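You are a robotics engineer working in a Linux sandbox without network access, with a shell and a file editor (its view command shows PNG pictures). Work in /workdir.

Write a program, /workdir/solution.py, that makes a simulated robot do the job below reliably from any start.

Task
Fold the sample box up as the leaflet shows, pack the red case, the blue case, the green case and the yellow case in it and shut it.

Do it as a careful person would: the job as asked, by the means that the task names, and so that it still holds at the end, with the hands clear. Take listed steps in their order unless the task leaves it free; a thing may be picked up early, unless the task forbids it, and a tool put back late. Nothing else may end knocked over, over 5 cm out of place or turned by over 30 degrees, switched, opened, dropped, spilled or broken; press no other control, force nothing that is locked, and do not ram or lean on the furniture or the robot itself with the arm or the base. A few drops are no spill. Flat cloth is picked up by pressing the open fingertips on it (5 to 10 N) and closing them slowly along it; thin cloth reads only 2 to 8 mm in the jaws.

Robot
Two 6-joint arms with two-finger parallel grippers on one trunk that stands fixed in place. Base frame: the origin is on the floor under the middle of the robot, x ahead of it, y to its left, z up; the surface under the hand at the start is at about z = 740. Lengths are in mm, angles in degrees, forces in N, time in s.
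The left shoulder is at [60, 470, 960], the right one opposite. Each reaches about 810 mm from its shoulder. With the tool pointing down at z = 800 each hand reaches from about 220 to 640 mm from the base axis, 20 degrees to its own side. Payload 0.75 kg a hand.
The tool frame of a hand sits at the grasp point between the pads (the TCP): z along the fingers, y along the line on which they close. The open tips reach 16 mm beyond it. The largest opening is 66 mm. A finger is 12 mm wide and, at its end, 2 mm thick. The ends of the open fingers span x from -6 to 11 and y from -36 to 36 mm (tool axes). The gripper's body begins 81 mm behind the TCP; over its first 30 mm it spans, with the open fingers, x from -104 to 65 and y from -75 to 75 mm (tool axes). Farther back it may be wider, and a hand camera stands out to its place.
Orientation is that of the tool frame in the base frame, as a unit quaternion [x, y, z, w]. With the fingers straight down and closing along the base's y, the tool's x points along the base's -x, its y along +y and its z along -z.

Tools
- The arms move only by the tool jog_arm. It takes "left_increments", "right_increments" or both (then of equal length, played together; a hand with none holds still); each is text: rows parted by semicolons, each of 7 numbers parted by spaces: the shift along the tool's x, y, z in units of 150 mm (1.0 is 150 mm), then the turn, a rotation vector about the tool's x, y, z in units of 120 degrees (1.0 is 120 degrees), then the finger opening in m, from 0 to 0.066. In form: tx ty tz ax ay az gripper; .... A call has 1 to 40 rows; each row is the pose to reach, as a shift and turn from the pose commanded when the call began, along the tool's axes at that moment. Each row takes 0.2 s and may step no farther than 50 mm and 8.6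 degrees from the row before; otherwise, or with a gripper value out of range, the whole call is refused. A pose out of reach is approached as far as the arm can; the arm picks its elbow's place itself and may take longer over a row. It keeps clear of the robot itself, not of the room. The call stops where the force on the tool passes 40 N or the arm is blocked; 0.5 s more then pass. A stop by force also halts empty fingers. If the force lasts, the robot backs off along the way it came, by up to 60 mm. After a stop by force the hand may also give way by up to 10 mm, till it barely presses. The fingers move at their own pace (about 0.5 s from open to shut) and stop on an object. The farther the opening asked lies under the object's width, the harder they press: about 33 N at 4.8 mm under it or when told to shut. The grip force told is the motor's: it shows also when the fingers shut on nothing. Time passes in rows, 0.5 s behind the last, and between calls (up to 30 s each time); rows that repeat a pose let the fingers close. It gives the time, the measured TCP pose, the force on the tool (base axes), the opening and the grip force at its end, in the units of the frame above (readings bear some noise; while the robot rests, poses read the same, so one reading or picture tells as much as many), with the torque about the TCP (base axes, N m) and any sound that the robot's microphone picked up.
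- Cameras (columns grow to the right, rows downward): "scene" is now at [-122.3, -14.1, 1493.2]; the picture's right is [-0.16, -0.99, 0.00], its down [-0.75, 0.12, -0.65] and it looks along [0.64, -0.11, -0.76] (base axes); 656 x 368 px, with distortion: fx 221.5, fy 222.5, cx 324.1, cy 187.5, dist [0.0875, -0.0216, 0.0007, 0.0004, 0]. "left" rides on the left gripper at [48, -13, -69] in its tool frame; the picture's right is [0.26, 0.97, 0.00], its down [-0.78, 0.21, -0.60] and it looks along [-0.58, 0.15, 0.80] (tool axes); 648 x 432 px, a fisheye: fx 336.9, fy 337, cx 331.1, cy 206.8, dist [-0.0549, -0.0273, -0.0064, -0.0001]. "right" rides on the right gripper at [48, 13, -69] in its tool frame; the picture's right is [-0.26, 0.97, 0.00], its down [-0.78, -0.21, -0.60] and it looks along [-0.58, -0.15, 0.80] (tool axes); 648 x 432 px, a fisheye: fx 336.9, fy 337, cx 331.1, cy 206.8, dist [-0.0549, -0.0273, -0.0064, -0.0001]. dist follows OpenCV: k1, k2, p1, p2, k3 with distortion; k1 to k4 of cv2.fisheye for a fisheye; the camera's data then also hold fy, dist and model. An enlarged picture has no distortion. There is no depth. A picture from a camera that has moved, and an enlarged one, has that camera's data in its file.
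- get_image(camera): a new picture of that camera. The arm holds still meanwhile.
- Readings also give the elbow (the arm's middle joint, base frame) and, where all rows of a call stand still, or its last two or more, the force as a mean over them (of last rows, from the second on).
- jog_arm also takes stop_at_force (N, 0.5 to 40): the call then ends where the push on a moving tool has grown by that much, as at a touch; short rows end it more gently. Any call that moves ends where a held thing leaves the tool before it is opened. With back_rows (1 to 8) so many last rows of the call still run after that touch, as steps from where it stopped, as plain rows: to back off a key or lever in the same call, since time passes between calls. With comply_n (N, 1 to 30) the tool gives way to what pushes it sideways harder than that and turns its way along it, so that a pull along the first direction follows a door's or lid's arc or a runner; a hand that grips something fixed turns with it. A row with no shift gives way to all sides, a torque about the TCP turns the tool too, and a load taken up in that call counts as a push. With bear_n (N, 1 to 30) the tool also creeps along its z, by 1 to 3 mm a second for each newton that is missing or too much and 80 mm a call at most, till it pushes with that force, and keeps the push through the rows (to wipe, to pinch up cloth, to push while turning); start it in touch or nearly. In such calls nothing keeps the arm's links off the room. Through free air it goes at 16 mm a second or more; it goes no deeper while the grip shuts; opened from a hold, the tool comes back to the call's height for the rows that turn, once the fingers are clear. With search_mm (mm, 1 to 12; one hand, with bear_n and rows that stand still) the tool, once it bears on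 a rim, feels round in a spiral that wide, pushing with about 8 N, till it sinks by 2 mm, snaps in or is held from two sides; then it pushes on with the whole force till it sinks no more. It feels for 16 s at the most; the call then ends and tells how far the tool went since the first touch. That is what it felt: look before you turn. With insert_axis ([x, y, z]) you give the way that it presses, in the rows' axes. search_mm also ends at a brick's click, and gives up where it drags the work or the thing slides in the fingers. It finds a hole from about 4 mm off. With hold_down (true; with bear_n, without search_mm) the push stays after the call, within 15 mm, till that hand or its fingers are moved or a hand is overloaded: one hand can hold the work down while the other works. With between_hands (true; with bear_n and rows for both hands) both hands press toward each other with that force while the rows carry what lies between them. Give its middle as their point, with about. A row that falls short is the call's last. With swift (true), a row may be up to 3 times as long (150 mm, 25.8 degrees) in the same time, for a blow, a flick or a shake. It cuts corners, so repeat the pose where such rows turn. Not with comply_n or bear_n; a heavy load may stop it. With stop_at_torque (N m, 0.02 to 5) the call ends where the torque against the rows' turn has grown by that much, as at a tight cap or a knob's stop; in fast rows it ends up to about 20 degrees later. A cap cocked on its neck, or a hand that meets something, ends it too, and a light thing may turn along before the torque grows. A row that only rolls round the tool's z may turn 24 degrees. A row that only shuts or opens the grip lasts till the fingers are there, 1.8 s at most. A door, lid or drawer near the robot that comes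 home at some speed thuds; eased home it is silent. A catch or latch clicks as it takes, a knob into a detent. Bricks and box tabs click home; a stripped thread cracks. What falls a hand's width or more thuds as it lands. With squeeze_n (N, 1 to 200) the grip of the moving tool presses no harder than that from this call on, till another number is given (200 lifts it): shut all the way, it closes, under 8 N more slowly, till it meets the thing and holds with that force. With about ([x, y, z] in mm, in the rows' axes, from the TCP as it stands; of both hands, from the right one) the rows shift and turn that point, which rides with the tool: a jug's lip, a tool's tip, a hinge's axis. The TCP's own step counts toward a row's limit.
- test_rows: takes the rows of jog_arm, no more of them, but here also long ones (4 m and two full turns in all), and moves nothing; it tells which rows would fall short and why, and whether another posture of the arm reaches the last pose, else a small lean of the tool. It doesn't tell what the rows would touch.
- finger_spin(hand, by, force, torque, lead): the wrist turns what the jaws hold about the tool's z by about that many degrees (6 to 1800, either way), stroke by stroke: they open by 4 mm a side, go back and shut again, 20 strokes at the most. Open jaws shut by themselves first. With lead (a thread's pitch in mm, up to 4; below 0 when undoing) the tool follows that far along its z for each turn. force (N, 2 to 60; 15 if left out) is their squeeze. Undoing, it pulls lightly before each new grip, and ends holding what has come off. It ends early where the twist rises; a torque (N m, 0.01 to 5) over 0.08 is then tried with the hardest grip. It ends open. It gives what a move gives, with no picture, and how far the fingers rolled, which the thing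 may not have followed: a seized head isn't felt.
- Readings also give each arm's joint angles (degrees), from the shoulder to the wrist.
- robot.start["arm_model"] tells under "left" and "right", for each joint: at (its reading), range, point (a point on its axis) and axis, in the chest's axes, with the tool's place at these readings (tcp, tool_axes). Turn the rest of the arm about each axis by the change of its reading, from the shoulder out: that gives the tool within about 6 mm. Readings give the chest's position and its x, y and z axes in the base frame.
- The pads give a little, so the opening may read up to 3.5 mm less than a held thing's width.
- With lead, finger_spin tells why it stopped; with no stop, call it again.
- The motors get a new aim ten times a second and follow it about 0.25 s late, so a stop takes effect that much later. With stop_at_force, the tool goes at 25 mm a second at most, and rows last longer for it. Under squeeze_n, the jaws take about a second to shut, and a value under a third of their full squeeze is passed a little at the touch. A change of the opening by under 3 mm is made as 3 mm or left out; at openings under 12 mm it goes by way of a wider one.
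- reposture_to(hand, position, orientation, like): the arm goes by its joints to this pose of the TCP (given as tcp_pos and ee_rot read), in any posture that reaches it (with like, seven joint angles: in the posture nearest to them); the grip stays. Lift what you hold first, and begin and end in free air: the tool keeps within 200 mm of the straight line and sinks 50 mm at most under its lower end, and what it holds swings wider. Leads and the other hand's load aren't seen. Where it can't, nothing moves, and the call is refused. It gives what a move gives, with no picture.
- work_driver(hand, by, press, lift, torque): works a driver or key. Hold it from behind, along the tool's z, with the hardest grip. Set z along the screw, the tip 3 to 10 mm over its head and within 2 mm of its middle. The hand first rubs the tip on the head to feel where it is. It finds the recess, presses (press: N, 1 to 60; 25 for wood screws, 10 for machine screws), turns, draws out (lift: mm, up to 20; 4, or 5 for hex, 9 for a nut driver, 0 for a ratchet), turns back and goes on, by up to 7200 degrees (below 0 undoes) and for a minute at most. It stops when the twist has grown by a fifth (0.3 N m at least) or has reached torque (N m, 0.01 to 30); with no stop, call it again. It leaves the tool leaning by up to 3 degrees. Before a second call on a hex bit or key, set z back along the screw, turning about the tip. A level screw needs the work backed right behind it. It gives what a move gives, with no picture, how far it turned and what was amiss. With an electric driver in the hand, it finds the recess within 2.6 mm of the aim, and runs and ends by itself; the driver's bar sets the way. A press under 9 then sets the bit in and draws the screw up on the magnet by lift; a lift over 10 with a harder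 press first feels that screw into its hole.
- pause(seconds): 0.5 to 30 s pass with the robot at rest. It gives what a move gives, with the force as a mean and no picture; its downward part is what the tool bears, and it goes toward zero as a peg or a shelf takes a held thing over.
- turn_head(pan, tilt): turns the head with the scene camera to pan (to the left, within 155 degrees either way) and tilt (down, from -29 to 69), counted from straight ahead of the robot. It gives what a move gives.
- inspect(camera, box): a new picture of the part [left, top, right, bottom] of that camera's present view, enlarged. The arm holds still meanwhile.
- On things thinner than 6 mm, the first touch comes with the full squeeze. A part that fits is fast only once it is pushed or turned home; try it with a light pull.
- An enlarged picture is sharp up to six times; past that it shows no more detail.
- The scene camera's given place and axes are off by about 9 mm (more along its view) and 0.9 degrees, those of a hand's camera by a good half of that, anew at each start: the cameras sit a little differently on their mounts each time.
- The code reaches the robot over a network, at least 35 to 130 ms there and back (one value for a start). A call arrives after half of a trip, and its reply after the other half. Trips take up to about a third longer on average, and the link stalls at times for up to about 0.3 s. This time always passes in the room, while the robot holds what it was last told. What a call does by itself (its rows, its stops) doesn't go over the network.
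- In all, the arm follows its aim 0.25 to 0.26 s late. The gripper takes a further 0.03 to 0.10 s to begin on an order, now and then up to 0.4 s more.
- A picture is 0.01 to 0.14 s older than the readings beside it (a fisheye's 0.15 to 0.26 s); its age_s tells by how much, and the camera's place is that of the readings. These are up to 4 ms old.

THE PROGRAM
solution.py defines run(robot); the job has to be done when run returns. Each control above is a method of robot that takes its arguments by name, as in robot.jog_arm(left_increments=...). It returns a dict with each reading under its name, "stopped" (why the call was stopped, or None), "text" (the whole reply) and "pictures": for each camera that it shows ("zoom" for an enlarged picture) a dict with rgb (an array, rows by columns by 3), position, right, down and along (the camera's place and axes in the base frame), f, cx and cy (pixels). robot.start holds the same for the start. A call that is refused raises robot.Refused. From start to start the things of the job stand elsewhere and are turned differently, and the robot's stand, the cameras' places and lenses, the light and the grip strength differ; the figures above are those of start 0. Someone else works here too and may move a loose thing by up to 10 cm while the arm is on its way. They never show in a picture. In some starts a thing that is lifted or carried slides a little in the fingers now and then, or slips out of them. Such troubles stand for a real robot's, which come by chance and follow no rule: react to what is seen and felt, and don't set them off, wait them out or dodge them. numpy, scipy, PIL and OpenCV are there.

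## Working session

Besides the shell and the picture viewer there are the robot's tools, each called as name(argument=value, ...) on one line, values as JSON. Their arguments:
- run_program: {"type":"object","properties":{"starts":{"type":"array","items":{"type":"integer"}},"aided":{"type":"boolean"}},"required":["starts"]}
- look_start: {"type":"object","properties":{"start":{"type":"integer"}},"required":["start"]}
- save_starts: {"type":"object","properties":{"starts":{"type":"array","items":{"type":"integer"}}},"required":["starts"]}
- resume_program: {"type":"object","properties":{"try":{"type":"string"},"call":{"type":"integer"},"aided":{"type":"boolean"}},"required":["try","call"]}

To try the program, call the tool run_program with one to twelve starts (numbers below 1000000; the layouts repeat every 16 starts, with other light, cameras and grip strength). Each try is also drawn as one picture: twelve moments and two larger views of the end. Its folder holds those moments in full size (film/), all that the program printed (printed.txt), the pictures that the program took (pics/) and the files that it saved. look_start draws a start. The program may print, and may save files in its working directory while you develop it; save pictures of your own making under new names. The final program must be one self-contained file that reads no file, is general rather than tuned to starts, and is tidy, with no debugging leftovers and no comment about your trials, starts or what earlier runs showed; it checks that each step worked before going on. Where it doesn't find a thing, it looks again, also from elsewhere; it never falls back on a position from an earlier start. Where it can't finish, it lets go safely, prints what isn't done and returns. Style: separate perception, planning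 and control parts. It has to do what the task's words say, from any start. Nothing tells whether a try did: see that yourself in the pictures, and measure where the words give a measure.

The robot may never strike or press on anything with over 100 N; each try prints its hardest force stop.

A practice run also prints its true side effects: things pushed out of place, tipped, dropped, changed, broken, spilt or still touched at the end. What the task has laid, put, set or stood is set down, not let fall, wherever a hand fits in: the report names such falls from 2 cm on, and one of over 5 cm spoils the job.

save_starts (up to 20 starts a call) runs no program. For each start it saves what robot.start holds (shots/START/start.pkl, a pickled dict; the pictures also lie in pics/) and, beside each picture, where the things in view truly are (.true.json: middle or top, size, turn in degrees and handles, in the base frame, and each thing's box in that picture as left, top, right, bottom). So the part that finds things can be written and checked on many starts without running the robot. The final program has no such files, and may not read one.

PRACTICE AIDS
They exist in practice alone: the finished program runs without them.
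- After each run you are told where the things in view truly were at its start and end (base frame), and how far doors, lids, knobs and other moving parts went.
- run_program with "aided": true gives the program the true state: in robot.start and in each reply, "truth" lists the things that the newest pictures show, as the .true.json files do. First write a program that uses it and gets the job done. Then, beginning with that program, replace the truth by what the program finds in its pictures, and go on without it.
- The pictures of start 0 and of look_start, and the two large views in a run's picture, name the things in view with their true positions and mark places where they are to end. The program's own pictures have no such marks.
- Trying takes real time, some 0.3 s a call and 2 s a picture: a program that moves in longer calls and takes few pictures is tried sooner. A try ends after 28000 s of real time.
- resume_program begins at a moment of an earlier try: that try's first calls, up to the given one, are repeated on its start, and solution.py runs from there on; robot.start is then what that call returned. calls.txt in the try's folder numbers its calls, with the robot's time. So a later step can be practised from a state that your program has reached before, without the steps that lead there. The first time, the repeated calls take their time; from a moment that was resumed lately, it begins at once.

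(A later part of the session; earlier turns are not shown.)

```bash
cd /workdir; cat src/vision.py; cat src/geom.py; cat src/armmodel.py
```

```text
from boxmodel import *

# ======================================================================================
# Perception
# ======================================================================================

PLATE_X, PLATE_Z = 174.0, 834.0         # front edge of the plate that the arms stand on


def camera_pose(picture):
    U, _, V = np.linalg.svd(np.stack([picture["right"], picture["down"], picture["along"]], 1))
    return pose(picture["position"], U @ V)


def tool_reading(reply, hand):
    return pose(reply[hand + "_tcp_pos"], Rotation.from_quat(reply[hand + "_ee_rot"]).as_matrix())


def project(picture, points):
    """Pixels of points that are given in the camera's frame."""
    x, y, z = points[..., 0], points[..., 1], points[..., 2]
    k = picture.get("dist")
    if picture.get("model") == "fisheye":
        r = np.hypot(x, y) + 1e-9
        angle = np.arctan2(r, z)
        t = np.minimum(angle, 1.3) ** 2
        scale = angle * (1 + t * (k[0] + t * (k[1] + t * (k[2] + t * k[3])))) / r
        a, b = x * scale, y * scale
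    else:
        a, b = x / np.maximum(z, 1.0), y / np.maximum(z, 1.0)
        if picture.get("model") == "radial":
            t = np.minimum(a * a + b * b, 3.2)
            g = 1 + t * (k[0] + t * (k[1] + t * k[4]))
            a, b = (a * g + 2 * k[2] * a * b + k[3] * (t + 2 * a * a),
                    b * g + k[2] * (t + 2 * b * b) + 2 * k[3] * a * b)
    return np.stack([a * picture["f"] + picture["cx"], b * picture.get("fy", picture["f"]) + picture["cy"]], -1)


def sample(image, pixels, order=1):
    return map_coordinates(image, [pixels[..., 1], pixels[..., 0]], order=order)


def brownness(rgb):
    f = cv2.GaussianBlur(rgb.astype("f4"), (0, 0), 0.7)
    return f[..., 0] - f[..., 2]


def block(x, y, z):
    return np.array([(a, b, c) for a in x for b in y for c in z], float)


FINGER_SECTIONS = ((16, (-1.6, 8.7), (0, 1.5)), (-10, (-10.5, 14.2), (2.3, 12)), (-36, (-19, 19.5), (4.6, 23)),
                   (-44, (-23, 25), (5.3, 25)), (-54, (-26, 29), (6, 26.5)), (-81, (-20, 22), (6.5, 27)))


def finger_solids(opening):
    """Convex pieces of both fingers, as corner points in the tool frame."""
    solids = []
    for s in (1, -1):
        rings = [block(x, s * (opening / 2 + vec(*y)), (z,)) for z, x, y in FINGER_SECTIONS]
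        solids += [np.vstack(pair) for pair in zip(rings, rings[1:])]
    return solids


def hand_body_solids(hand):
    return [block((-32, 36), (-75, 75), (-81, -114)), block((40, 70), (-SIDE[hand] * 3, -SIDE[hand] * 30), (-68, -100)),
            block((-104, -30), (-26, 26), (-88, -150)), block((-32, 32), (-32, 32), (-114, -225))]


def arm_solids(hand, tool, opening):
    """Convex pieces of a whole arm in the base frame."""
    frames = joint_frames(hand, joints_for(hand, tool))
    solids = [apply(tool, solid) for solid in finger_solids(opening) + hand_body_solids(hand)]
    solids.append(apply(frames[2], block((-40, 330), (-48, 48), (-36, 36))))
    solids.append(apply(frames[1], block((-36, 85), (-55, 55), (-40, 335))))
    return solids


def blot_out(mask, picture, solid):
    """Clear the pixels that a convex solid (camera frame) covers."""
    i, j = np.triu_indices(len(solid), 1)
    f = np.linspace(0, 1, 7)[:, None, None]
    points = (solid[i] * (1 - f) + solid[j] * f).reshape(-1, 3)
    points = points[points[:, 2] > 4]
    if len(points) > 2:
        pixels = np.clip(project(picture, points), -4000, 4000).astype(np.int32)
        cv2.fillConvexPoly(mask, cv2.convexHull(pixels), 0)


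def clear_view(picture, camera, solids, margin):
    """1 where the picture shows the room and not the robot."""
    height, width = picture["rgb"].shape[:2]
    mask = np.ones((height, width), np.uint8)
    if picture.get("model") == "fisheye":
        rows, columns = np.mgrid[:height, :width]
        mask[np.hypot(columns - picture["cx"], rows - picture["cy"]) > 0.93 * picture["f"]] = 0
    plate = [block((-200, PLATE_X), (y, y + 150), (PLATE_Z - 62, PLATE_Z)) for y in range(-600, 600, 150)]
    for solid in solids + plate:
        solid = apply(inverse(camera), solid)
        if np.linalg.norm(solid, axis=1).max() > 55:          # not the camera's own housing
            blot_out(mask, picture, solid)
    return cv2.erode(mask, np.ones((2 * margin + 1,) * 2, np.uint8), borderValue=0)


def falling_edges(image, clear, pixels, normals, reach, level):
    """Offsets along the normals to where the image falls most sharply nearby, and where that was found."""
    steps = np.arange(-reach - 2, reach + 2.1, 0.5)
    line = pixels[:, None] + normals[:, None] * steps[None, :, None]
    values, seen = sample(image, line), sample(clear, line, 0) > 0
    fall = (values[:, :-4] - values[:, 4:]) * (seen[:, :-4] & seen[:, 4:])
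    a, b, c = fall[:, :-2], fall[:, 1:-1], fall[:, 2:]
    peak = (b >= a) & (b > c) & (b > level / 2) & seen[:, :-6] & seen[:, 6:]
    score = peak * np.minimum(b, level) * np.exp(-0.5 * (steps[3:-3] / reach) ** 2)
    i, j = np.arange(len(pixels)), score.argmax(1)
    a, b, c = a[i, j], b[i, j], c[i, j]
    return steps[3:-3][j] + 0.5 * np.clip(0.5 * (a - c) / (a - 2 * b + c - 1e-9), -1, 1), score.max(1) > 0


def finger_outline(opening):
    """Points on the edges of the fingers that a hand's own camera sees against the room, and their directions."""
    points, along = [], []
    for s in (1, -1):
        y = s * opening / 2
        edges = [((8.7, y + s * 0.46, 16), (0.208, s * 0.414, -1), s, np.linspace(2, 30, 15))]
        if opening > 15:
            edges += [((8.7, y, 16), (-1, 0, 0), -s, np.linspace(2.5, 8, 5)),
                      ((-1.6, y, 16), (-0.331, s * 0.088, -1), -s, np.linspace(3, 30, 12))]
        for start, direction, sense, lengths in edges:
            points += [vec(*start) + vec(*direction) * d for d in lengths]
            along += [vec(*direction) * sense] * len(lengths)
    return np.array(points), np.array(along)


def first_hits(poses, eye, rays):
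    """For rays from the eye (box frame): how many ray lengths away the nearest panel is, and its number."""
    nearest, which = np.full(len(rays), np.inf), np.full(len(rays), -1)
    for number, (name, (_, _, _, outline)) in enumerate(PANELS.items()):
        T = inverse(poses[name])
        o, d = apply(T, eye), rays @ T[:3, :3].T
        for z in (0.0, CARD):
            t = (z - o[2]) / np.where(np.abs(d[:, 2]) < 1e-9, 1e-9, d[:, 2])
            at = o[:2] + t[:, None] * d[:, :2]
            hit = (t > 0) & (t < nearest) & inside_polygon(outline, at)
            if name == "floor":
                hit &= ~((np.abs(np.abs(at[:, 0]) - 51) < 18) & (np.abs(at[:, 1] + 69.75) < 2.25))
            nearest[hit], which[hit] = t[hit], number
    return nearest, which


class Estimate:
    """What is known of the arms' and cameras' errors and of the box, as a mean and a covariance."""

    ARM = {"left": slice(0, 9), "right": slice(15, 24)}
    MOUNT = {"left": slice(9, 15), "right": slice(24, 30), "scene": slice(30, 36)}
    PLAY = slice(36, 42)        # the error of the hand in the picture at hand that the model leaves
    BOX = slice(42, 45)
    ANGLES = slice(45, 45 + len(HINGES))
    WHOLE_BOX = slice(BOX.start, ANGLES.stop)

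    def __init__(self, start):
        arm = [1, 1.2, 1.5, 2.5, 2, 2, 4, 4, 4, 4, 4, 4, 0.4, 0.4, 0.4]
        spread = vec(*arm, *arm, 7, 7, 9, 0.7, 0.7, 0.7, *[1] * 6, 1, 1, 1, *[0.05] * len(HINGES))
        self.x, self.cov = np.zeros(len(spread)), np.diag(spread ** 2)
        self.lift = dict.fromkeys(SIDE, 0.0)        # how much higher than seen the fingers are, by touch
        self.offsets = np.zeros(12)                 # how the cameras of the parked hands are off beyond that
        self.lenses = {h: start["pictures"][h] for h in SIDE}
        self.mount = {h: inverse(tool_reading(start, h)) @ camera_pose(self.lenses[h]) for h in SIDE}

    @property
    def box(self):
        return on_table(*self.x[self.BOX])

    @property
    def angles(self):
        return dict(zip(HINGES, self.x[self.ANGLES]))

    @property
    def state(self):
        return np.r_[self.x[self.WHOLE_BOX], self.offsets]

    @state.setter
    def state(self, state):
        self.x[self.WHOLE_BOX], self.offsets = state[:-12], state[-12:]

    def tool(self, hand, read):
        return pose(self.lift[hand] * UP) @ true_tool(hand, read, self.x[self.ARM[hand]])

    def joints(self, hand, tool):
        return joints_to_read(hand, pose(-self.lift[hand] * UP) @ tool, self.x[self.ARM[hand]])

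    def reset(self, part, mean, spread):
        self.x[part] = mean
        self.cov[part, :] = self.cov[:, part] = 0
        self.cov[part, part] = np.diag(np.asarray(spread, float) ** 2)

    def box_may_have_moved(self, mm, degrees):
        self.cov[self.BOX, self.BOX] += np.diag(vec(mm, mm, degrees) ** 2)

    def expect(self, hinge, angle, spread):
        i = self.ANGLES.start + HINGES.index(hinge)
        self.reset(slice(i, i + 1), angle, [spread])

    def camera(self, name, picture, x=None):
        """The true pose of the camera that took a picture."""
        x = self.x if x is None else x
        if name == "scene":
            return camera_pose(picture) @ nudge(x[self.MOUNT[name]])
        tool = true_tool(name, camera_pose(picture) @ inverse(self.mount[name]), x[self.ARM[name]])
        return tool @ nudge(x[self.PLAY]) @ self.camera_in_tool(name, x)

    def hand_view(self, hand, read):
        """The camera data that a picture from this hand would have."""
        return dict(self.lenses[hand], **dict(zip(("right", "down", "along", "position"), (read @ self.mount[hand])[:3].T)))

    def camera_in_tool(self, hand, x):
        return nudge(x[self.MOUNT[hand]]) @ self.mount[hand]

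    def refine(self, measure, free, reaches):
        """Fit the state to edges. measure(x, reach) searches for them and gives a function of the state
        for their misses in pixels, and their weights. Returns the last misses."""
        prior, information = self.x.copy(), np.linalg.inv(self.cov)
        x, gained, misses = self.x.copy(), 0, np.zeros(0)
        for reach in reaches:
            miss, weight = measure(x, reach)
            if len(weight) < 8:
                return np.zeros(0)
            misses = miss(x)
            J = np.zeros((len(misses), len(x)))
            for i in free:
                step = np.zeros(len(x))
                step[i] = 0.01
                J[:, i] = (miss(x + step) - misses) / 0.01
            scale, dx = max(reach / 5, 0.6), np.zeros(len(x))
            for widen in (3, 2, 1.4, 1, 1):
                w = weight / scale ** 2 / (1 + ((misses + J @ dx) / (scale * widen)) ** 2) ** 2
                gained = J.T @ (J * w[:, None])
                dx = -np.linalg.solve(information + gained, J.T @ (w * misses) + information @ (x - prior))
            x, misses = x + dx, misses + J @ dx
        self.x, self.cov = x, np.linalg.inv(information + gained)
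        return misses

    def see_fingers(self, hand, picture, opening):
        """Find the camera's place on the hand from its fingertips, seen against the card."""
        image = brownness(picture["rgb"])
        clear = np.ones(image.shape, np.uint8)
        points, along = finger_outline(opening)

        def pixels(x, at):
            return project(picture, apply(inverse(self.camera_in_tool(hand, x)), at))

        def measure(x, reach):
            p = pixels(x, points)
            n = unit(pixels(x, points + 0.3 * along) - p)[:, ::-1] * (-1, 1)
            offset, found = falling_edges(image, clear, p, n, reach, np.percentile(image, 85) / 2.5)
            target, n, at = (p + n * offset[:, None])[found], n[found], points[found]
            return lambda y: ((pixels(y, at) - target) * n).sum(1), np.full(len(at), 0.3)

        part = self.MOUNT[hand]
        return self.refine(measure, range(part.start, part.stop), (40, 30, 20, 12, 6, 3, 3))

    def see_box(self, name, picture, solids, reaches):
        """Update from the outline of the box in a picture; solids are the robot's parts that may hide it."""
        self.reset(self.PLAY, 0, (0.7, 0.7, 0.5, 0.15, 0.15, 0.15))
        image = brownness(picture["rgb"])
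        clear = clear_view(picture, self.camera(name, picture), solids, 4 + reaches[0] // 4)
        level = max(np.percentile(image[clear > 0], 95) / 2.5, 10) if clear.any() else 10
        folded = {}

        def view(x):
            key = x[self.ANGLES].tobytes()
            if key not in folded:
                folded[key] = panel_poses(dict(zip(HINGES, x[self.ANGLES])))
            return inverse(self.camera(name, picture, x)) @ on_table(*x[self.BOX]), folded[key]

        def measure(x, reach):
            to_camera, poses = view(x)
            eye = inverse(to_camera)[:3, 3]
            faces = np.array([CARD * (apply(inverse(poses[p]), eye)[2] > CARD / 2) for p in PANELS])
            keep = ~RIM_IS_CREASE
            panel = RIM_PANEL[keep]
            flat = np.c_[RIM_AT[keep], faces[panel]]
            out = np.c_[RIM_NORMAL[keep], np.zeros(len(flat))]
            at, beside, ahead = (fold_points(poses, panel, flat + d) for d in (0, out, np.cross(UP, out)))
            inner = fold_points(poses, panel, flat - 0.3 * out)
            outer = fold_points(poses, panel, flat + 1.5 * out)
            behind, what = first_hits(poses, eye, outer - eye)
            shown = (first_hits(poses, eye, inner - eye)[0] > 0.999) & ((what < 0) | (what == panel))
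            p, p_out, p_ahead = (project(picture, apply(to_camera, a)) for a in (at, beside, ahead))
            n = unit(p_ahead - p)[:, ::-1] * (1, -1)
            across = ((p_out - p) * n).sum(1)
            n *= np.sign(across)[:, None]
            shown &= (apply(to_camera, at)[:, 2] > 20) & (np.abs(across) > 0.2) & (sample(clear, p, 0) > 0)
            panel, flat, p, n, edge = panel[shown], flat[shown], p[shown], n[shown], RIM_EDGE[keep][shown]
            self.expected = len(p)
            if not len(p):
                return None, ()
            offset, found = falling_edges(image, clear, p, n, reach, level)
            panel, flat, target, n, edge = (a[found] for a in (panel, flat, p + n * offset[:, None], n, edge))
            self.matched = (p, target)

            def miss(y):
                T, P = view(y)
                return ((project(picture, apply(T, fold_points(P, panel, flat))) - target) * n).sum(1)
            return miss, 1 / np.maximum(np.bincount(edge)[edge] / 1.5, 3) if len(edge) else ()

        parts = [self.MOUNT[name], self.BOX] + ([self.ARM[name], self.PLAY] if name in SIDE else [])
        free = [i for part in parts for i in range(part.start, part.stop)]
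        free += [i for i in range(self.ANGLES.start, self.ANGLES.stop) if self.cov[i, i] > 0.01]
        misses = self.refine(measure, free, reaches)
        self.x[self.PLAY] = 0
        return np.sum(np.abs(misses) < 1.2), self.expected


def table_view(picture, camera, xs, ys, z):
    """The pixels at which the picture shows a grid of points at one height."""
    X, Y = np.meshgrid(xs, ys, indexing="ij")
    return project(picture, apply(inverse(camera), np.stack([X, Y, np.full_like(X, z)], -1))).astype("f4")


def find_blank(picture, camera, solids):
    """The place and turn of the flat blank in a picture of the table, and how well it matches (0 to 1)."""
    cell, half = 4.0, 85
    xs, ys = np.arange(-240, 1100, cell), np.arange(-760, 760, cell)
    pixels = table_view(picture, camera, xs, ys, TABLE_Z + CARD)
    rgb = cv2.remap(picture["rgb"], pixels, None, cv2.INTER_LINEAR).astype("f4")
    seen = cv2.remap(clear_view(picture, camera, solids, 2), pixels, None, cv2.INTER_NEAREST) > 0
    r, g, b = rgb[..., 0], rgb[..., 1], rgb[..., 2]
    card = (r > 55) & (r - b > 0.24 * r) & (g > 0.62 * r) & (g < 0.92 * r) & (b > 0.3 * r)
    evidence = (np.where(card, 1, -1) * seen).astype("f4")
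    best = (-np.inf,)
    for yaw in np.arange(-180, 180, 3.0):
        shape = np.zeros((2 * half + 1,) * 2, np.uint8)
        for _, _, _, outline in PANELS.values():
            corners = outline @ rz(yaw)[:2, :2].T / cell + half
            cv2.fillPoly(shape, [np.round(corners[:, ::-1] * 16).astype(np.int32)], 1, shift=4)
        template = 2 * shape.astype("f4") - cv2.dilate(shape, np.ones((9, 9), np.uint8))
        scores = cv2.matchTemplate(evidence, template, cv2.TM_CCORR)
        i, j = np.unravel_index(scores.argmax(), scores.shape)
        if scores[i, j] > best[0]:
            best = (scores[i, j], xs[i + half], ys[j + half], yaw, scores[i, j] / np.abs(template).sum())
    return vec(*best[1:4]), best[4]


CARD_COLOUR = vec(200, 166, 120)
COLOURED_DEPTH = 7.0        # a case's coloured lid reaches this far down
CASE_HUES = {                # hues, and the least saturation at each
    "red": ((-16, 14), (0.36, 0.42)), "blue": ((195, 240), (0.3, 0.3)), "green": ((105, 165), (0.26, 0.26)),
    "yellow": ((37, 52, 68), (0.65, 0.26, 0.26))}
MAP_CELL = 4.0
MAP_X, MAP_Y = np.arange(160, 900, MAP_CELL), np.arange(-660, 660, MAP_CELL)


def colour_gains(picture, camera, box):
    """The factors for a camera's channels that give the flat blank its standard hue."""
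    points = [(u, v, CARD) for u in range(-80, 81, 8) for v in range(-60, 250, 8)]
    pixels = project(picture, apply(inverse(camera) @ box, points))
    rgb = np.stack([sample(picture["rgb"][..., k], pixels, 0) for k in range(3)], 1).astype(float)
    rgb = rgb[(rgb[:, 0] - rgb[:, 2] > 0.2 * rgb[:, 0]) & (rgb[:, 0] > 0.7 * np.percentile(rgb[:, 0], 90))]
    gains = CARD_COLOUR / np.median(rgb, 0)
    return gains / gains.mean()


def colour_mask(rgb, colour):
    hue, saturation, value = cv2.split(cv2.cvtColor(cv2.GaussianBlur(rgb.astype("f4"), (0, 0), 0.8), cv2.COLOR_RGB2HSV))
    return (saturation > np.interp(wrap(hue - 120) + 120, *CASE_HUES[colour], left=1, right=1)) & (value > 55)


def find_case(picture, camera, gains, colour, clear, near=None):
    """The pose of a case (its origin under its middle) that best explains a patch of its colour, or None."""
    mask = (colour_mask(picture["rgb"] * gains, colour) & (clear > 0)).astype("f4")
    xs, ys = (MAP_X, MAP_Y) if near is None else (np.arange(-140, 140, 2.0) + at for at in near[:2])
    cell = xs[1] - xs[0]
    pixels = table_view(picture, camera, xs, ys, TABLE_Z + CASE_HEIGHT - 2)
    top = cv2.remap(mask, pixels, None, cv2.INTER_LINEAR)
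    inner, outer = (cv2.boxFilter(top, -1, (int(mm / cell) | 1,) * 2) * mm ** 2 for mm in (50, 100))
    scores = (inner - 2 * (outer - inner)) / CASE_WIDTH ** 2
    i, j = np.unravel_index(scores.argmax(), scores.shape)
    if scores[i, j] < 0.2:
        return None
    xs, ys = (np.arange(-44, 44, 0.5) + at for at in (xs[i], ys[j]))
    top = cv2.remap(mask, table_view(picture, camera, xs, ys, TABLE_Z + CASE_HEIGHT), None, cv2.INTER_LINEAR)
    count, labels, stats, _ = cv2.connectedComponentsWithStats((top > 0.5).astype(np.uint8))
    patches = [k for k in range(1, count) if stats[k, 4] > 0.15 * stats[1:, 4].max()]
    rows, columns = np.nonzero(np.isin(labels, patches))
    hull = cv2.convexHull(np.c_[xs[rows], ys[columns]].astype("f4"))[:, 0]
    skirt = COLOURED_DEPTH * (camera[:2, 3] - hull.mean(0)) / (camera[2, 3] - TABLE_Z - CASE_HEIGHT)
    best = None
    for yaw in np.arange(0, 90, 1.0):
        axes = rz(yaw)[:2, :2]
        low, high = (hull @ axes).min(0) - np.minimum(skirt @ axes, 0), (hull @ axes).max(0) - np.maximum(skirt @ axes, 0)
        if best is None or np.sum(high - low) < best[0].sum():
            best = (high - low, axes @ (low + high) / 2, yaw)
    size, middle, yaw = best
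    return on_table(*middle, yaw) if np.abs(size - CASE_WIDTH).max() < 11 else None


def find_obstacles(picture, camera, clear, known):
    """For each cell of the map, the distance to the nearest thing that stands on the table, apart from
    the known ones, which are given as convex solids."""
    clear = clear.copy()
    for solid in known:
        blot_out(clear, picture, apply(inverse(camera), solid))
    clear = cv2.erode(clear, np.ones((7, 7), np.uint8))
    pixels = table_view(picture, camera, MAP_X, MAP_Y, TABLE_Z)
    light = cv2.remap(picture["rgb"].max(2) * clear, pixels, None, cv2.INTER_NEAREST)
    things = (light > 1.9 * np.percentile(light[light > 0], 35)).astype(np.uint8)
    things = cv2.morphologyEx(things, cv2.MORPH_OPEN, np.ones((3, 3), np.uint8))
    things = cv2.morphologyEx(things, cv2.MORPH_CLOSE, np.ones((9, 9), np.uint8))
    return MAP_CELL * (cv2.distanceTransform(1 - things, cv2.DIST_L2, 5) - cv2.distanceTransform(things, cv2.DIST_L2, 5))
import functools
import itertools
import re

import cv2
import numpy as np
from scipy.ndimage import map_coordinates
from scipy.spatial import cKDTree
from scipy.spatial.transform import Rotation

# ======================================================================================
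# Geometry (mm, degrees; a pose is a 4 x 4 matrix)
# ======================================================================================

TABLE_Z = 740.0
UP = np.array([0.0, 0.0, 1.0])


class Failed(Exception):
    """A step of the job could not be done."""


def vec(*values):
    return np.array(values, float)


def unit(v):
    v = np.asarray(v, float)
    return v / (np.linalg.norm(v, axis=-1, keepdims=True) + 1e-12)


def sin(deg):
    return np.sin(np.radians(deg))


def cos(deg):
    return np.cos(np.radians(deg))


def heading(v):
    return float(np.degrees(np.arctan2(v[1], v[0])))


def wrap(deg, period=360.0):
    return (deg + period / 2) % period - period / 2


def pose(p=(0.0, 0.0, 0.0), R=None):
    T = np.eye(4)
    T[:3, 3] = p
    if R is not None:
        T[:3, :3] = R
    return T


def inverse(T):
    return pose(-T[:3, :3].T @ T[:3, 3], T[:3, :3].T)


def apply(T, points):
    return np.asarray(points, float) @ T[:3, :3].T + T[:3, 3]


def turn(rotation_vector):
    return cv2.Rodrigues(np.radians(np.asarray(rotation_vector, float)))[0]


def turn_of(R):
    return np.degrees(Rotation.from_matrix(R[:3, :3]).as_rotvec())


def rx(deg):
    c, s = cos(deg), sin(deg)
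    return np.array([[1, 0, 0], [0, c, -s], [0, s, c]])


def ry(deg):
    c, s = cos(deg), sin(deg)
    return np.array([[c, 0, s], [0, 1, 0], [-s, 0, c]])


def rz(deg):
    c, s = cos(deg), sin(deg)
    return np.array([[c, -s, 0], [s, c, 0], [0, 0, 1]])


def nudge(x):
    """The pose of a shift x[:3] and a rotation vector x[3:]."""
    return pose(x[:3], turn(x[3:6]))


def nudge_of(T):
    return np.r_[T[:3, 3], turn_of(T)]


def on_table(x, y, yaw):
    return pose((x, y, TABLE_Z), rz(yaw))


def blend(A, B, f):
    return pose(A[:3, 3] + f * (B[:3, 3] - A[:3, 3]),
                A[:3, :3] @ turn(f * turn_of(A[:3, :3].T @ B[:3, :3])))


def gap_between(A, B):
    """Distance and angle between two poses."""
    D = inverse(A) @ B
    return np.linalg.norm(D[:3, 3]), np.linalg.norm(turn_of(D))
from geom import *

# ======================================================================================
# Model of the arms
# ======================================================================================

SIDE = {"left": 1, "right": -1}
UPPER_ARM, FOREARM, WRIST_TO_TCP = np.hypot(60.0, 300.0), 300.0, 199.8
WRIST_TO_TOOL = np.array([[0.0, 0, 1], [0, 1, 0], [-1, 0, 0]])
JOINT_AXIS = (2, 1, 1, 0, 1, 0)
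JOINT_LOW = vec(-170, -100, 12, -150, 8, -170)
JOINT_HIGH = vec(170, 67, 170, 150, 122, 170)
LINK_MASSES = ((1, (20, 0, 210), 0.79), (2, (110, 0, 0), 0.32), (3, (50, 0, 0), 0.41),
               (4, (45, 0, 0), 0.12), (5, (5, 0, 0), 0.62))
JOINT_GIVE = vec(0.55, 0.175, 0.22, 0.5, 0.5, 2.0)       # degrees per N m

# The fingertip is a chisel: its edge runs along the tool's x, its middle is at TIP.
TIP = vec(3.55, 0.0, 16.0)
TIP_HALF_WIDTH = 5.15
WIDE_OPEN = 66.0


def shoulder(hand):
    return vec(60.0, 470.0 * SIDE[hand], 960.0)


def joint_frames(hand, q):
    frames = [pose(shoulder(hand), rz(q[0]))]
    for shift, R in (((0, 0, 0), ry(q[1])), ((60, 0, 300), ry(q[2] - 90)), ((200, 0, 0), rx(q[3])),
                     ((100, 0, 0), ry(q[4])), ((105, 0, 0), rx(q[5])),
                     ((WRIST_TO_TCP - 105, 0, 0), WRIST_TO_TOOL)):
        frames.append(frames[-1] @ pose(shift, R))
    return frames


def tool_at(hand, q):
    return joint_frames(hand, q)[-1]


def joints_for(hand, T):
    """Joint angles for a tool pose (or a stack of them), elbow up and wrist bent down."""
    x, y, z = T[..., :3, 0], T[..., :3, 1], T[..., :3, 2]
    w = T[..., :3, 3] - WRIST_TO_TCP * z - shoulder(hand)
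    d = np.linalg.norm(w, axis=-1)
    a, b = UPPER_ARM, FOREARM
    at_shoulder = np.arccos(np.clip((a * a + d * d - b * b) / (2 * a * d), -1, 1))
    at_wrist = np.arccos(np.clip((b * b + d * d - a * a) / (2 * b * d), -1, 1))
    rise, q1 = np.arcsin(w[..., 2] / d), np.arctan2(w[..., 1], w[..., 0])
    q2, pitch = np.arctan2(60.0, -300.0) - np.pi / 2 - rise - at_shoulder, at_wrist - rise
    c1, s1, cp, sp = np.cos(q1), np.sin(q1), np.cos(pitch), np.sin(pitch)

    def along_forearm(v):
        return (c1 * v[..., 0] + s1 * v[..., 1]) * cp - sp * v[..., 2]

    side, up = c1 * z[..., 1] - s1 * z[..., 0], (c1 * z[..., 0] + s1 * z[..., 1]) * sp + cp * z[..., 2]
    return np.degrees(np.stack([q1, q2, pitch + np.pi / 2 - q2, np.arctan2(side, -up),
                                np.arccos(np.clip(along_forearm(z), -1, 1)),
                                np.arctan2(along_forearm(y), -along_forearm(x))], -1))


def joint_margin(hand, T):
    """Degrees left to the nearest joint limit; negative where the pose is out of reach."""
    q = joints_for(hand, T)
    return np.minimum(q - JOINT_LOW, JOINT_HIGH - q).min(-1)


def joint_torques(frames, point, force, upto=5):
    """Torques (N m) that a force at a point has about the joints up to the given one."""
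    torques = np.zeros(6)
    for j in range(upto + 1):
        r, a = point - frames[j][:3, 3], frames[j][:3, JOINT_AXIS[j]]
        torques[j] = (a[0] * (r[1] * force[2] - r[2] * force[1]) + a[1] * (r[2] * force[0] - r[0] * force[2])
                      + a[2] * (r[0] * force[1] - r[1] * force[0])) / 1000
    return torques


def sag_and_friction(frames):
    """By how many degrees each joint hangs off its command, and the half width of its dead band."""
    g = sum(joint_torques(frames, apply(frames[k], at), (0, 0, -9.81 * m), k) for k, at, m in LINK_MASSES)
    sag = vec(0, 0.15, 0, 0, 0, 0) + vec(0, 0.135, 0.175, 0.5, 0.55, 0) * g
    band = vec(0.25, 0.15, 0.35, 0.18, 0.15, 0.3) + vec(0, 0.085, 0.025, 0, 0, 0) * np.abs(g)
    return sag, band


def true_tool(hand, read, errors):
    """Where the tool is, from its reading and the arm's errors (6 joint offsets, a shift of the base)."""
    q = joints_for(hand, read)
    return pose(errors[6:9]) @ tool_at(hand, q + errors[:6]) @ inverse(tool_at(hand, q)) @ read


def joints_to_read(hand, T, errors):
    """The joint readings at which the tool truly is at T."""
    return joints_for(hand, pose(-errors[6:9]) @ T) - errors[:6]
```

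```bash
cd /workdir; for r in 094 095 096; do echo == $r; ls runs/${r}_start5; cat runs/${r}_start5/out.txt | cut -c1-190; done; ls runs/094_start5/*.py 2>/dev/null
```

```text
== 094
calls.txt
cp_end.pkl
film
film.png
out.txt
pics
printed.txt
solution.py
   r up tip [-4.9 -1.1 22.1] off [-0.7 -1.1 -1.9] F [-0.9 -0.6 -0.1] w 16.5 1.4  [88.6, 66.0, 99.2, 92.0, 88.1, [369.0, -45.0]]
   r pinch tip [-3.2 -0.8 21.9] off [ 1.  -0.8 -2.1] F [-2.3  1.8 -0.7] w 8.1 32.6  [90.0, 68.8, 111.2, 91.9, 88.2, [369.0, -45.0]]
   r ease tip [-4.5 -1.7 26.7] off [-0.3 -1.7 -5.3] F [-2.4  0.  -5.3] w 8.7 8.2  [90.0, 68.8, 111.2, 92.0, 88.2, [368.0, -44.0]]
   r drag tip [-4.5 -3.5 21.4] off [-0.3 -3.5 -4.6] F [-0.4  0.6  3.1] w 8.7 8.4  [90.0, 68.8, 111.2, 91.9, 88.2, [368.0, -44.0]]
   r drag tip [-4.6 -3.4 21.4] off [-0.4 -3.4  1.4] F [ 3.3 -2.9 10.5] w 8.7 8.8  [90.0, 68.8, 111.2, 91.9, 88.2, [368.0, -44.0]]
   r open tip [-7.  -2.9 18.3] off [-2.8 -2.9 -1.7] F [-1.5 -0.2  1.8] w 15.9 0.6  [88.8, 66.7, 100.4, 92.0, 88.1, [368.0, -44.0]]
   r up tip [-6.8 -0.6 31.3] off [-2.6 -0.6 -0.7] F [-1.1 -0.2 -3.3] w 16.5 2.5  [88.2, 64.4, 95.7, 92.0, 88.0, [368.0, -44.0]]
   r pinch tip [-4.4 -0.8 31.4] off [-0.2 -0.8 -0.6] F [-5.7  3.7 -4.4] w 8.1 33.5  [90.1, 68.0, 112.0, 92.0, 88.2, [368.0, -44.0]]
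   r ease tip [-5.8 -1.3 36.3] off [-1.6 -1.3 -3.7] F [-2.9  3.4 -5.7] w 9.0 6.2  [90.1, 68.0, 112.0, 92.0, 88.2, [367.0, -42.0]]
   r drag tip [-5.5 -4.4 28.8] off [-1.3 -4.4 -5.2] F [-2.   0.9  1.8] w 9.0 6.1  [90.1, 68.0, 112.0, 91.9, 88.2, [366.0, -43.0]]
   r drag tip [-5.8 -4.  27.9] off [-1.6 -4.  -0.1] F [ 0.8 -1.6  9.7] w 9.0 7.0  [90.1, 68.2, 111.7, 91.9, 88.2, [366.0, -43.0]]
   r open tip [-7.1 -4.1 24.6] off [-2.9 -4.1 -3.4] F [-0.4 -0.3  2.8] w 16.2 0.9  [88.6, 65.3, 100.0, 92.0, 88.1, [367.0, -43.0]]
   r up tip [-5.7 -1.1 39.1] off [-1.5 -1.1 -0.9] F [-2.  -0.7 -2.3] w 16.8 2.5  [86.4, 58.3, 86.8, 92.0, 88.0, [367.0, -44.0]]
   r pinch tip [-4.6 -1.  38.9] off [-0.4 -1.  -1.1] F [-4.6  2.8 -5.5] w 7.8 32.8  [90.5, 61.7, 117.9, 92.0, 87.9, [368.0, -44.0]]
   r ease tip [-4.8  0.7 46.3] off [-0.6  0.7 -1.7] F [-3.   1.2 -3.7] w 12.3 4.9  [87.7, 61.0, 93.5, 92.0, 87.9, [367.0, -43.0]]
   r drag tip [-4.1 -1.4 40.3] off [ 0.1 -1.4 -1.7] F [-2.7 -0.7  7.3] w 12.0 4.7  [87.8, 63.9, 93.3, 92.0, 88.1, [367.0, -44.0]]
   r drag tip [-4.5 -0.3 37.2] off [-0.3 -0.3  1.2] F [-1.6 -1.3  7. ] w 12.0 4.0  [88.5, 71.5, 93.7, 91.9, 88.2, [367.0, -44.0]]
   r open tip [-4.5 -1.4 33.7] off [-0.3 -1.4 -2.3] F [-3.2  0.5  3. ] w 16.2 2.3  [87.7, 64.7, 92.5, 92.0, 88.2, [367.0, -44.0]]
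CHECKPOINT end call 565
== 095
calls.txt
cp_end.pkl
film
film.png
out.txt
pics
printed.txt
solution.py
   r up tip [-6.4 -1.  16.7] off [-2.2 -1.   0.7] F [-3.   1.9 -1.9] w 18.9 0.7  [88.3, 66.0, 96.4, [369.0, -45.0]]
   r pinch tip [-4.3 -1.3 16.3] off [-0.1 -1.3  0.3] F [-1.  -1.1  4.8] w 9.9 33.4  [89.7, 69.8, 108.2, [369.0, -44.0]]
   r tilt-2 tip [-3.8 -1.2 15.9] off [ 0.4 -1.2 -0.1] F [ 2.4 -3.6  7. ] w 8.4 33.1  [89.9, 70.2, 109.9, [369.0, -44.0]]
   r tilt3 tip [-3.3 -1.2 15.5] off [ 0.9 -1.2 -0.5] F [ 3.6 -3.7  5. ] w 8.4 32.7  [90.0, 70.7, 109.5, [369.0, -44.0]]
   r tilt8 tip [-3.  -1.3 15.3] off [ 1.2 -1.3 -0.7] F [ 4.8 -5.4  6.4] w 9.3 33.0  [90.6, 70.3, 109.8, [369.0, -44.0]]
   r tilt13 tip [-2.3 -1.6 14.8] off [ 1.9 -1.6 -1.2] F [ 5.9 -4.3  4.7] w 11.7 33.0  [90.6, 74.3, 106.0, [369.0, -44.0]]
   r open tip [-3.3  0.7 16.5] off [0.9 0.7 0.5] F [-2.7  2.8 -0.6] w 17.7 0.0  [89.7, 73.4, 105.4, [369.0, -44.0]]
   r up tip [-2.6  0.7 16.4] off [1.6 0.7 0.4] F [-1.   2.6 -1.1] w 17.7 0.0  [89.7, 73.4, 105.4, [369.0, -44.0]]
   r pinch tip [-4.6  0.2 16.4] off [-0.4  0.2  0.4] F [ 0.1 -1.   0.4] w 9.6 13.0  [89.8, 73.9, 106.3, [369.0, -44.0]]
   r tilt-2 tip [-4.3  0.  16. ] off [-0.1  0.   0. ] F [ 1.6 -2.2  5.7] w 8.7 18.4  [89.7, 76.8, 103.6, [369.0, -44.0]]
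   r tilt3 tip [-3.9 -0.  15.8] off [ 0.3 -0.  -0.2] F [ 2.7 -2.1  6. ] w 8.7 18.3  [90.5, 77.9, 102.5, [369.0, -44.0]]
   r tilt8 tip [-3.6 -0.1 15.4] off [ 0.6 -0.1 -0.6] F [ 2.6 -2.9  5. ] w 9.6 16.9  [90.5, 78.8, 101.7, [369.0, -44.0]]
   r tilt13 tip [-2.5 -0.3 15. ] off [ 1.7 -0.3 -1. ] F [ 3.3 -2.9  3.7] w 12.0 18.1  [90.6, 79.1, 101.3, [369.0, -44.0]]
   r open tip [-3.   1.  16.5] off [1.2 1.  0.5] F [-2.2  1.8 -1.1] w 18.0 0.0  [89.5, 77.8, 101.0, [369.0, -44.0]]
CHECKPOINT end call 557
== 096
calls.txt
cp_end.pkl
film
film.png
out.txt
pics
printed.txt
solution.py
   r up tip [-6.4 -1.  16.7] off [-2.2 -1.   0.7] F [-3.   1.9 -1.9] w 18.9 0.7  [88.3, 66.0, 96.4, [369.0, -45.0]]
   r pinch tip [-3.2 -1.1 16. ] off [ 1.  -1.1 -0. ] F [-2.2 -0.9  6. ] w 9.6 19.3  [90.0, 69.5, 110.5, [369.0, -45.0]]
   r tilt-2 tip [-2.8 -1.1 15.2] off [ 1.4 -1.1 -0.8] F [-0.6  1.   6.8] w 8.7 16.1  [90.0, 69.8, 110.2, [369.0, -45.0]]
   r tilt3 tip [-2.3 -1.4 14.9] off [ 1.9 -1.4 -1.1] F [1.  0.  5.8] w 8.7 16.3  [90.0, 70.0, 110.1, [369.0, -45.0]]
   r tilt8 tip [-1.8 -1.4 14.9] off [ 2.4 -1.4 -1.1] F [1.3 0.2 5.2] w 9.6 20.1  [90.0, 70.1, 110.0, [369.0, -45.0]]
   r tilt13 tip [-1.  -1.6 14.2] off [ 3.2 -1.6 -1.8] F [ 2.2 -0.8  5.6] w 12.3 13.5  [90.1, 69.9, 110.1, [369.0, -45.0]]
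   r open tip [-6.6 -1.4 16.6] off [-2.4 -1.4  0.6] F [-2.6  2.  -1.1] w 19.5 0.7  [88.4, 66.3, 96.5, [369.0, -45.0]]
   r up tip [-6.6 -1.4 17.1] off [-2.4 -1.4  1.1] F [-2.8  2.1 -1.8] w 17.7 1.0  [88.5, 66.6, 97.2, [369.0, -45.0]]
   r pinch tip [-3.5 -1.2 16.6] off [ 0.7 -1.2  0.6] F [ 1.6 -4.5  2. ] w 9.6 17.6  [90.0, 69.4, 110.6, [369.0, -45.0]]
   r tilt-2 tip [-3.1 -1.6 16.2] off [ 1.1 -1.6  0.2] F [-0.6 -0.3  7. ] w 8.7 14.8  [90.0, 69.7, 110.4, [369.0, -45.0]]
   r tilt3 tip [-2.6 -1.3 15.9] off [ 1.6 -1.3 -0.1] F [ 1.3 -0.4  7.5] w 8.7 15.6  [90.0, 69.8, 110.3, [369.0, -45.0]]
   r tilt8 tip [-2.2 -1.7 15.5] off [ 2.  -1.7 -0.5] F [ 0.2 -0.9  5.6] w 9.6 19.2  [90.0, 69.9, 110.2, [368.0, -45.0]]
   r tilt13 tip [-1.1 -1.8 15. ] off [ 3.1 -1.8 -1. ] F [ 2.4 -1.7  6.2] w 12.3 14.9  [90.2, 69.8, 110.3, [368.0, -45.0]]
   r open tip [-6.  -2.1 15.1] off [-1.8 -2.1 -0.9] F [-3.1  2.  -3.3] w 16.2 1.6  [88.9, 67.9, 100.4, [368.0, -45.0]]
   r up tip [-6.1 -1.9 15.8] off [-1.9 -1.9 -0.2] F [-3.6  1.5 -2.3] w 16.2 1.4  [88.7, 67.8, 99.4, [368.0, -45.0]]
   r pinch tip [-3.7 -1.9 15.1] off [ 0.5 -1.9 -0.9] F [-2.2  1.9  0. ] w 10.2 17.6  [89.8, 69.5, 109.1, [368.0, -45.0]]
   r tilt-2 tip [-3.1 -1.9 14.6] off [ 1.1 -1.9 -1.4] F [-1.1  2.1  3.5] w 8.7 13.2  [90.0, 69.7, 110.3, [368.0, -45.0]]
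   r tilt3 tip [-3.  -2.2 14.2] off [ 1.2 -2.2 -1.8] F [ 0.5 -0.2  5.3] w 9.0 13.1  [90.0, 69.8, 110.3, [368.0, -45.0]]
   r tilt8 tip [-2.3 -2.3 13.8] off [ 1.9 -2.3 -2.2] F [0.7 0.6 4.8] w 9.9 16.9  [90.0, 69.9, 110.2, [368.0, -45.0]]
   r tilt13 tip [-1.4 -2.8 13.3] off [ 2.8 -2.8 -2.7] F [1.3 0.1 6. ] w 12.6 15.4  [90.2, 69.6, 110.4, [368.0, -45.0]]
   r open tip [-5.7 -2.7 16. ] off [-1.5 -2.7 -0. ] F [-2.3  0.4 -1.3] w 18.6 0.8  [88.6, 66.8, 99.0, [368.0, -45.0]]
CHECKPOINT end call 571
runs/094_start5/solution.py
```

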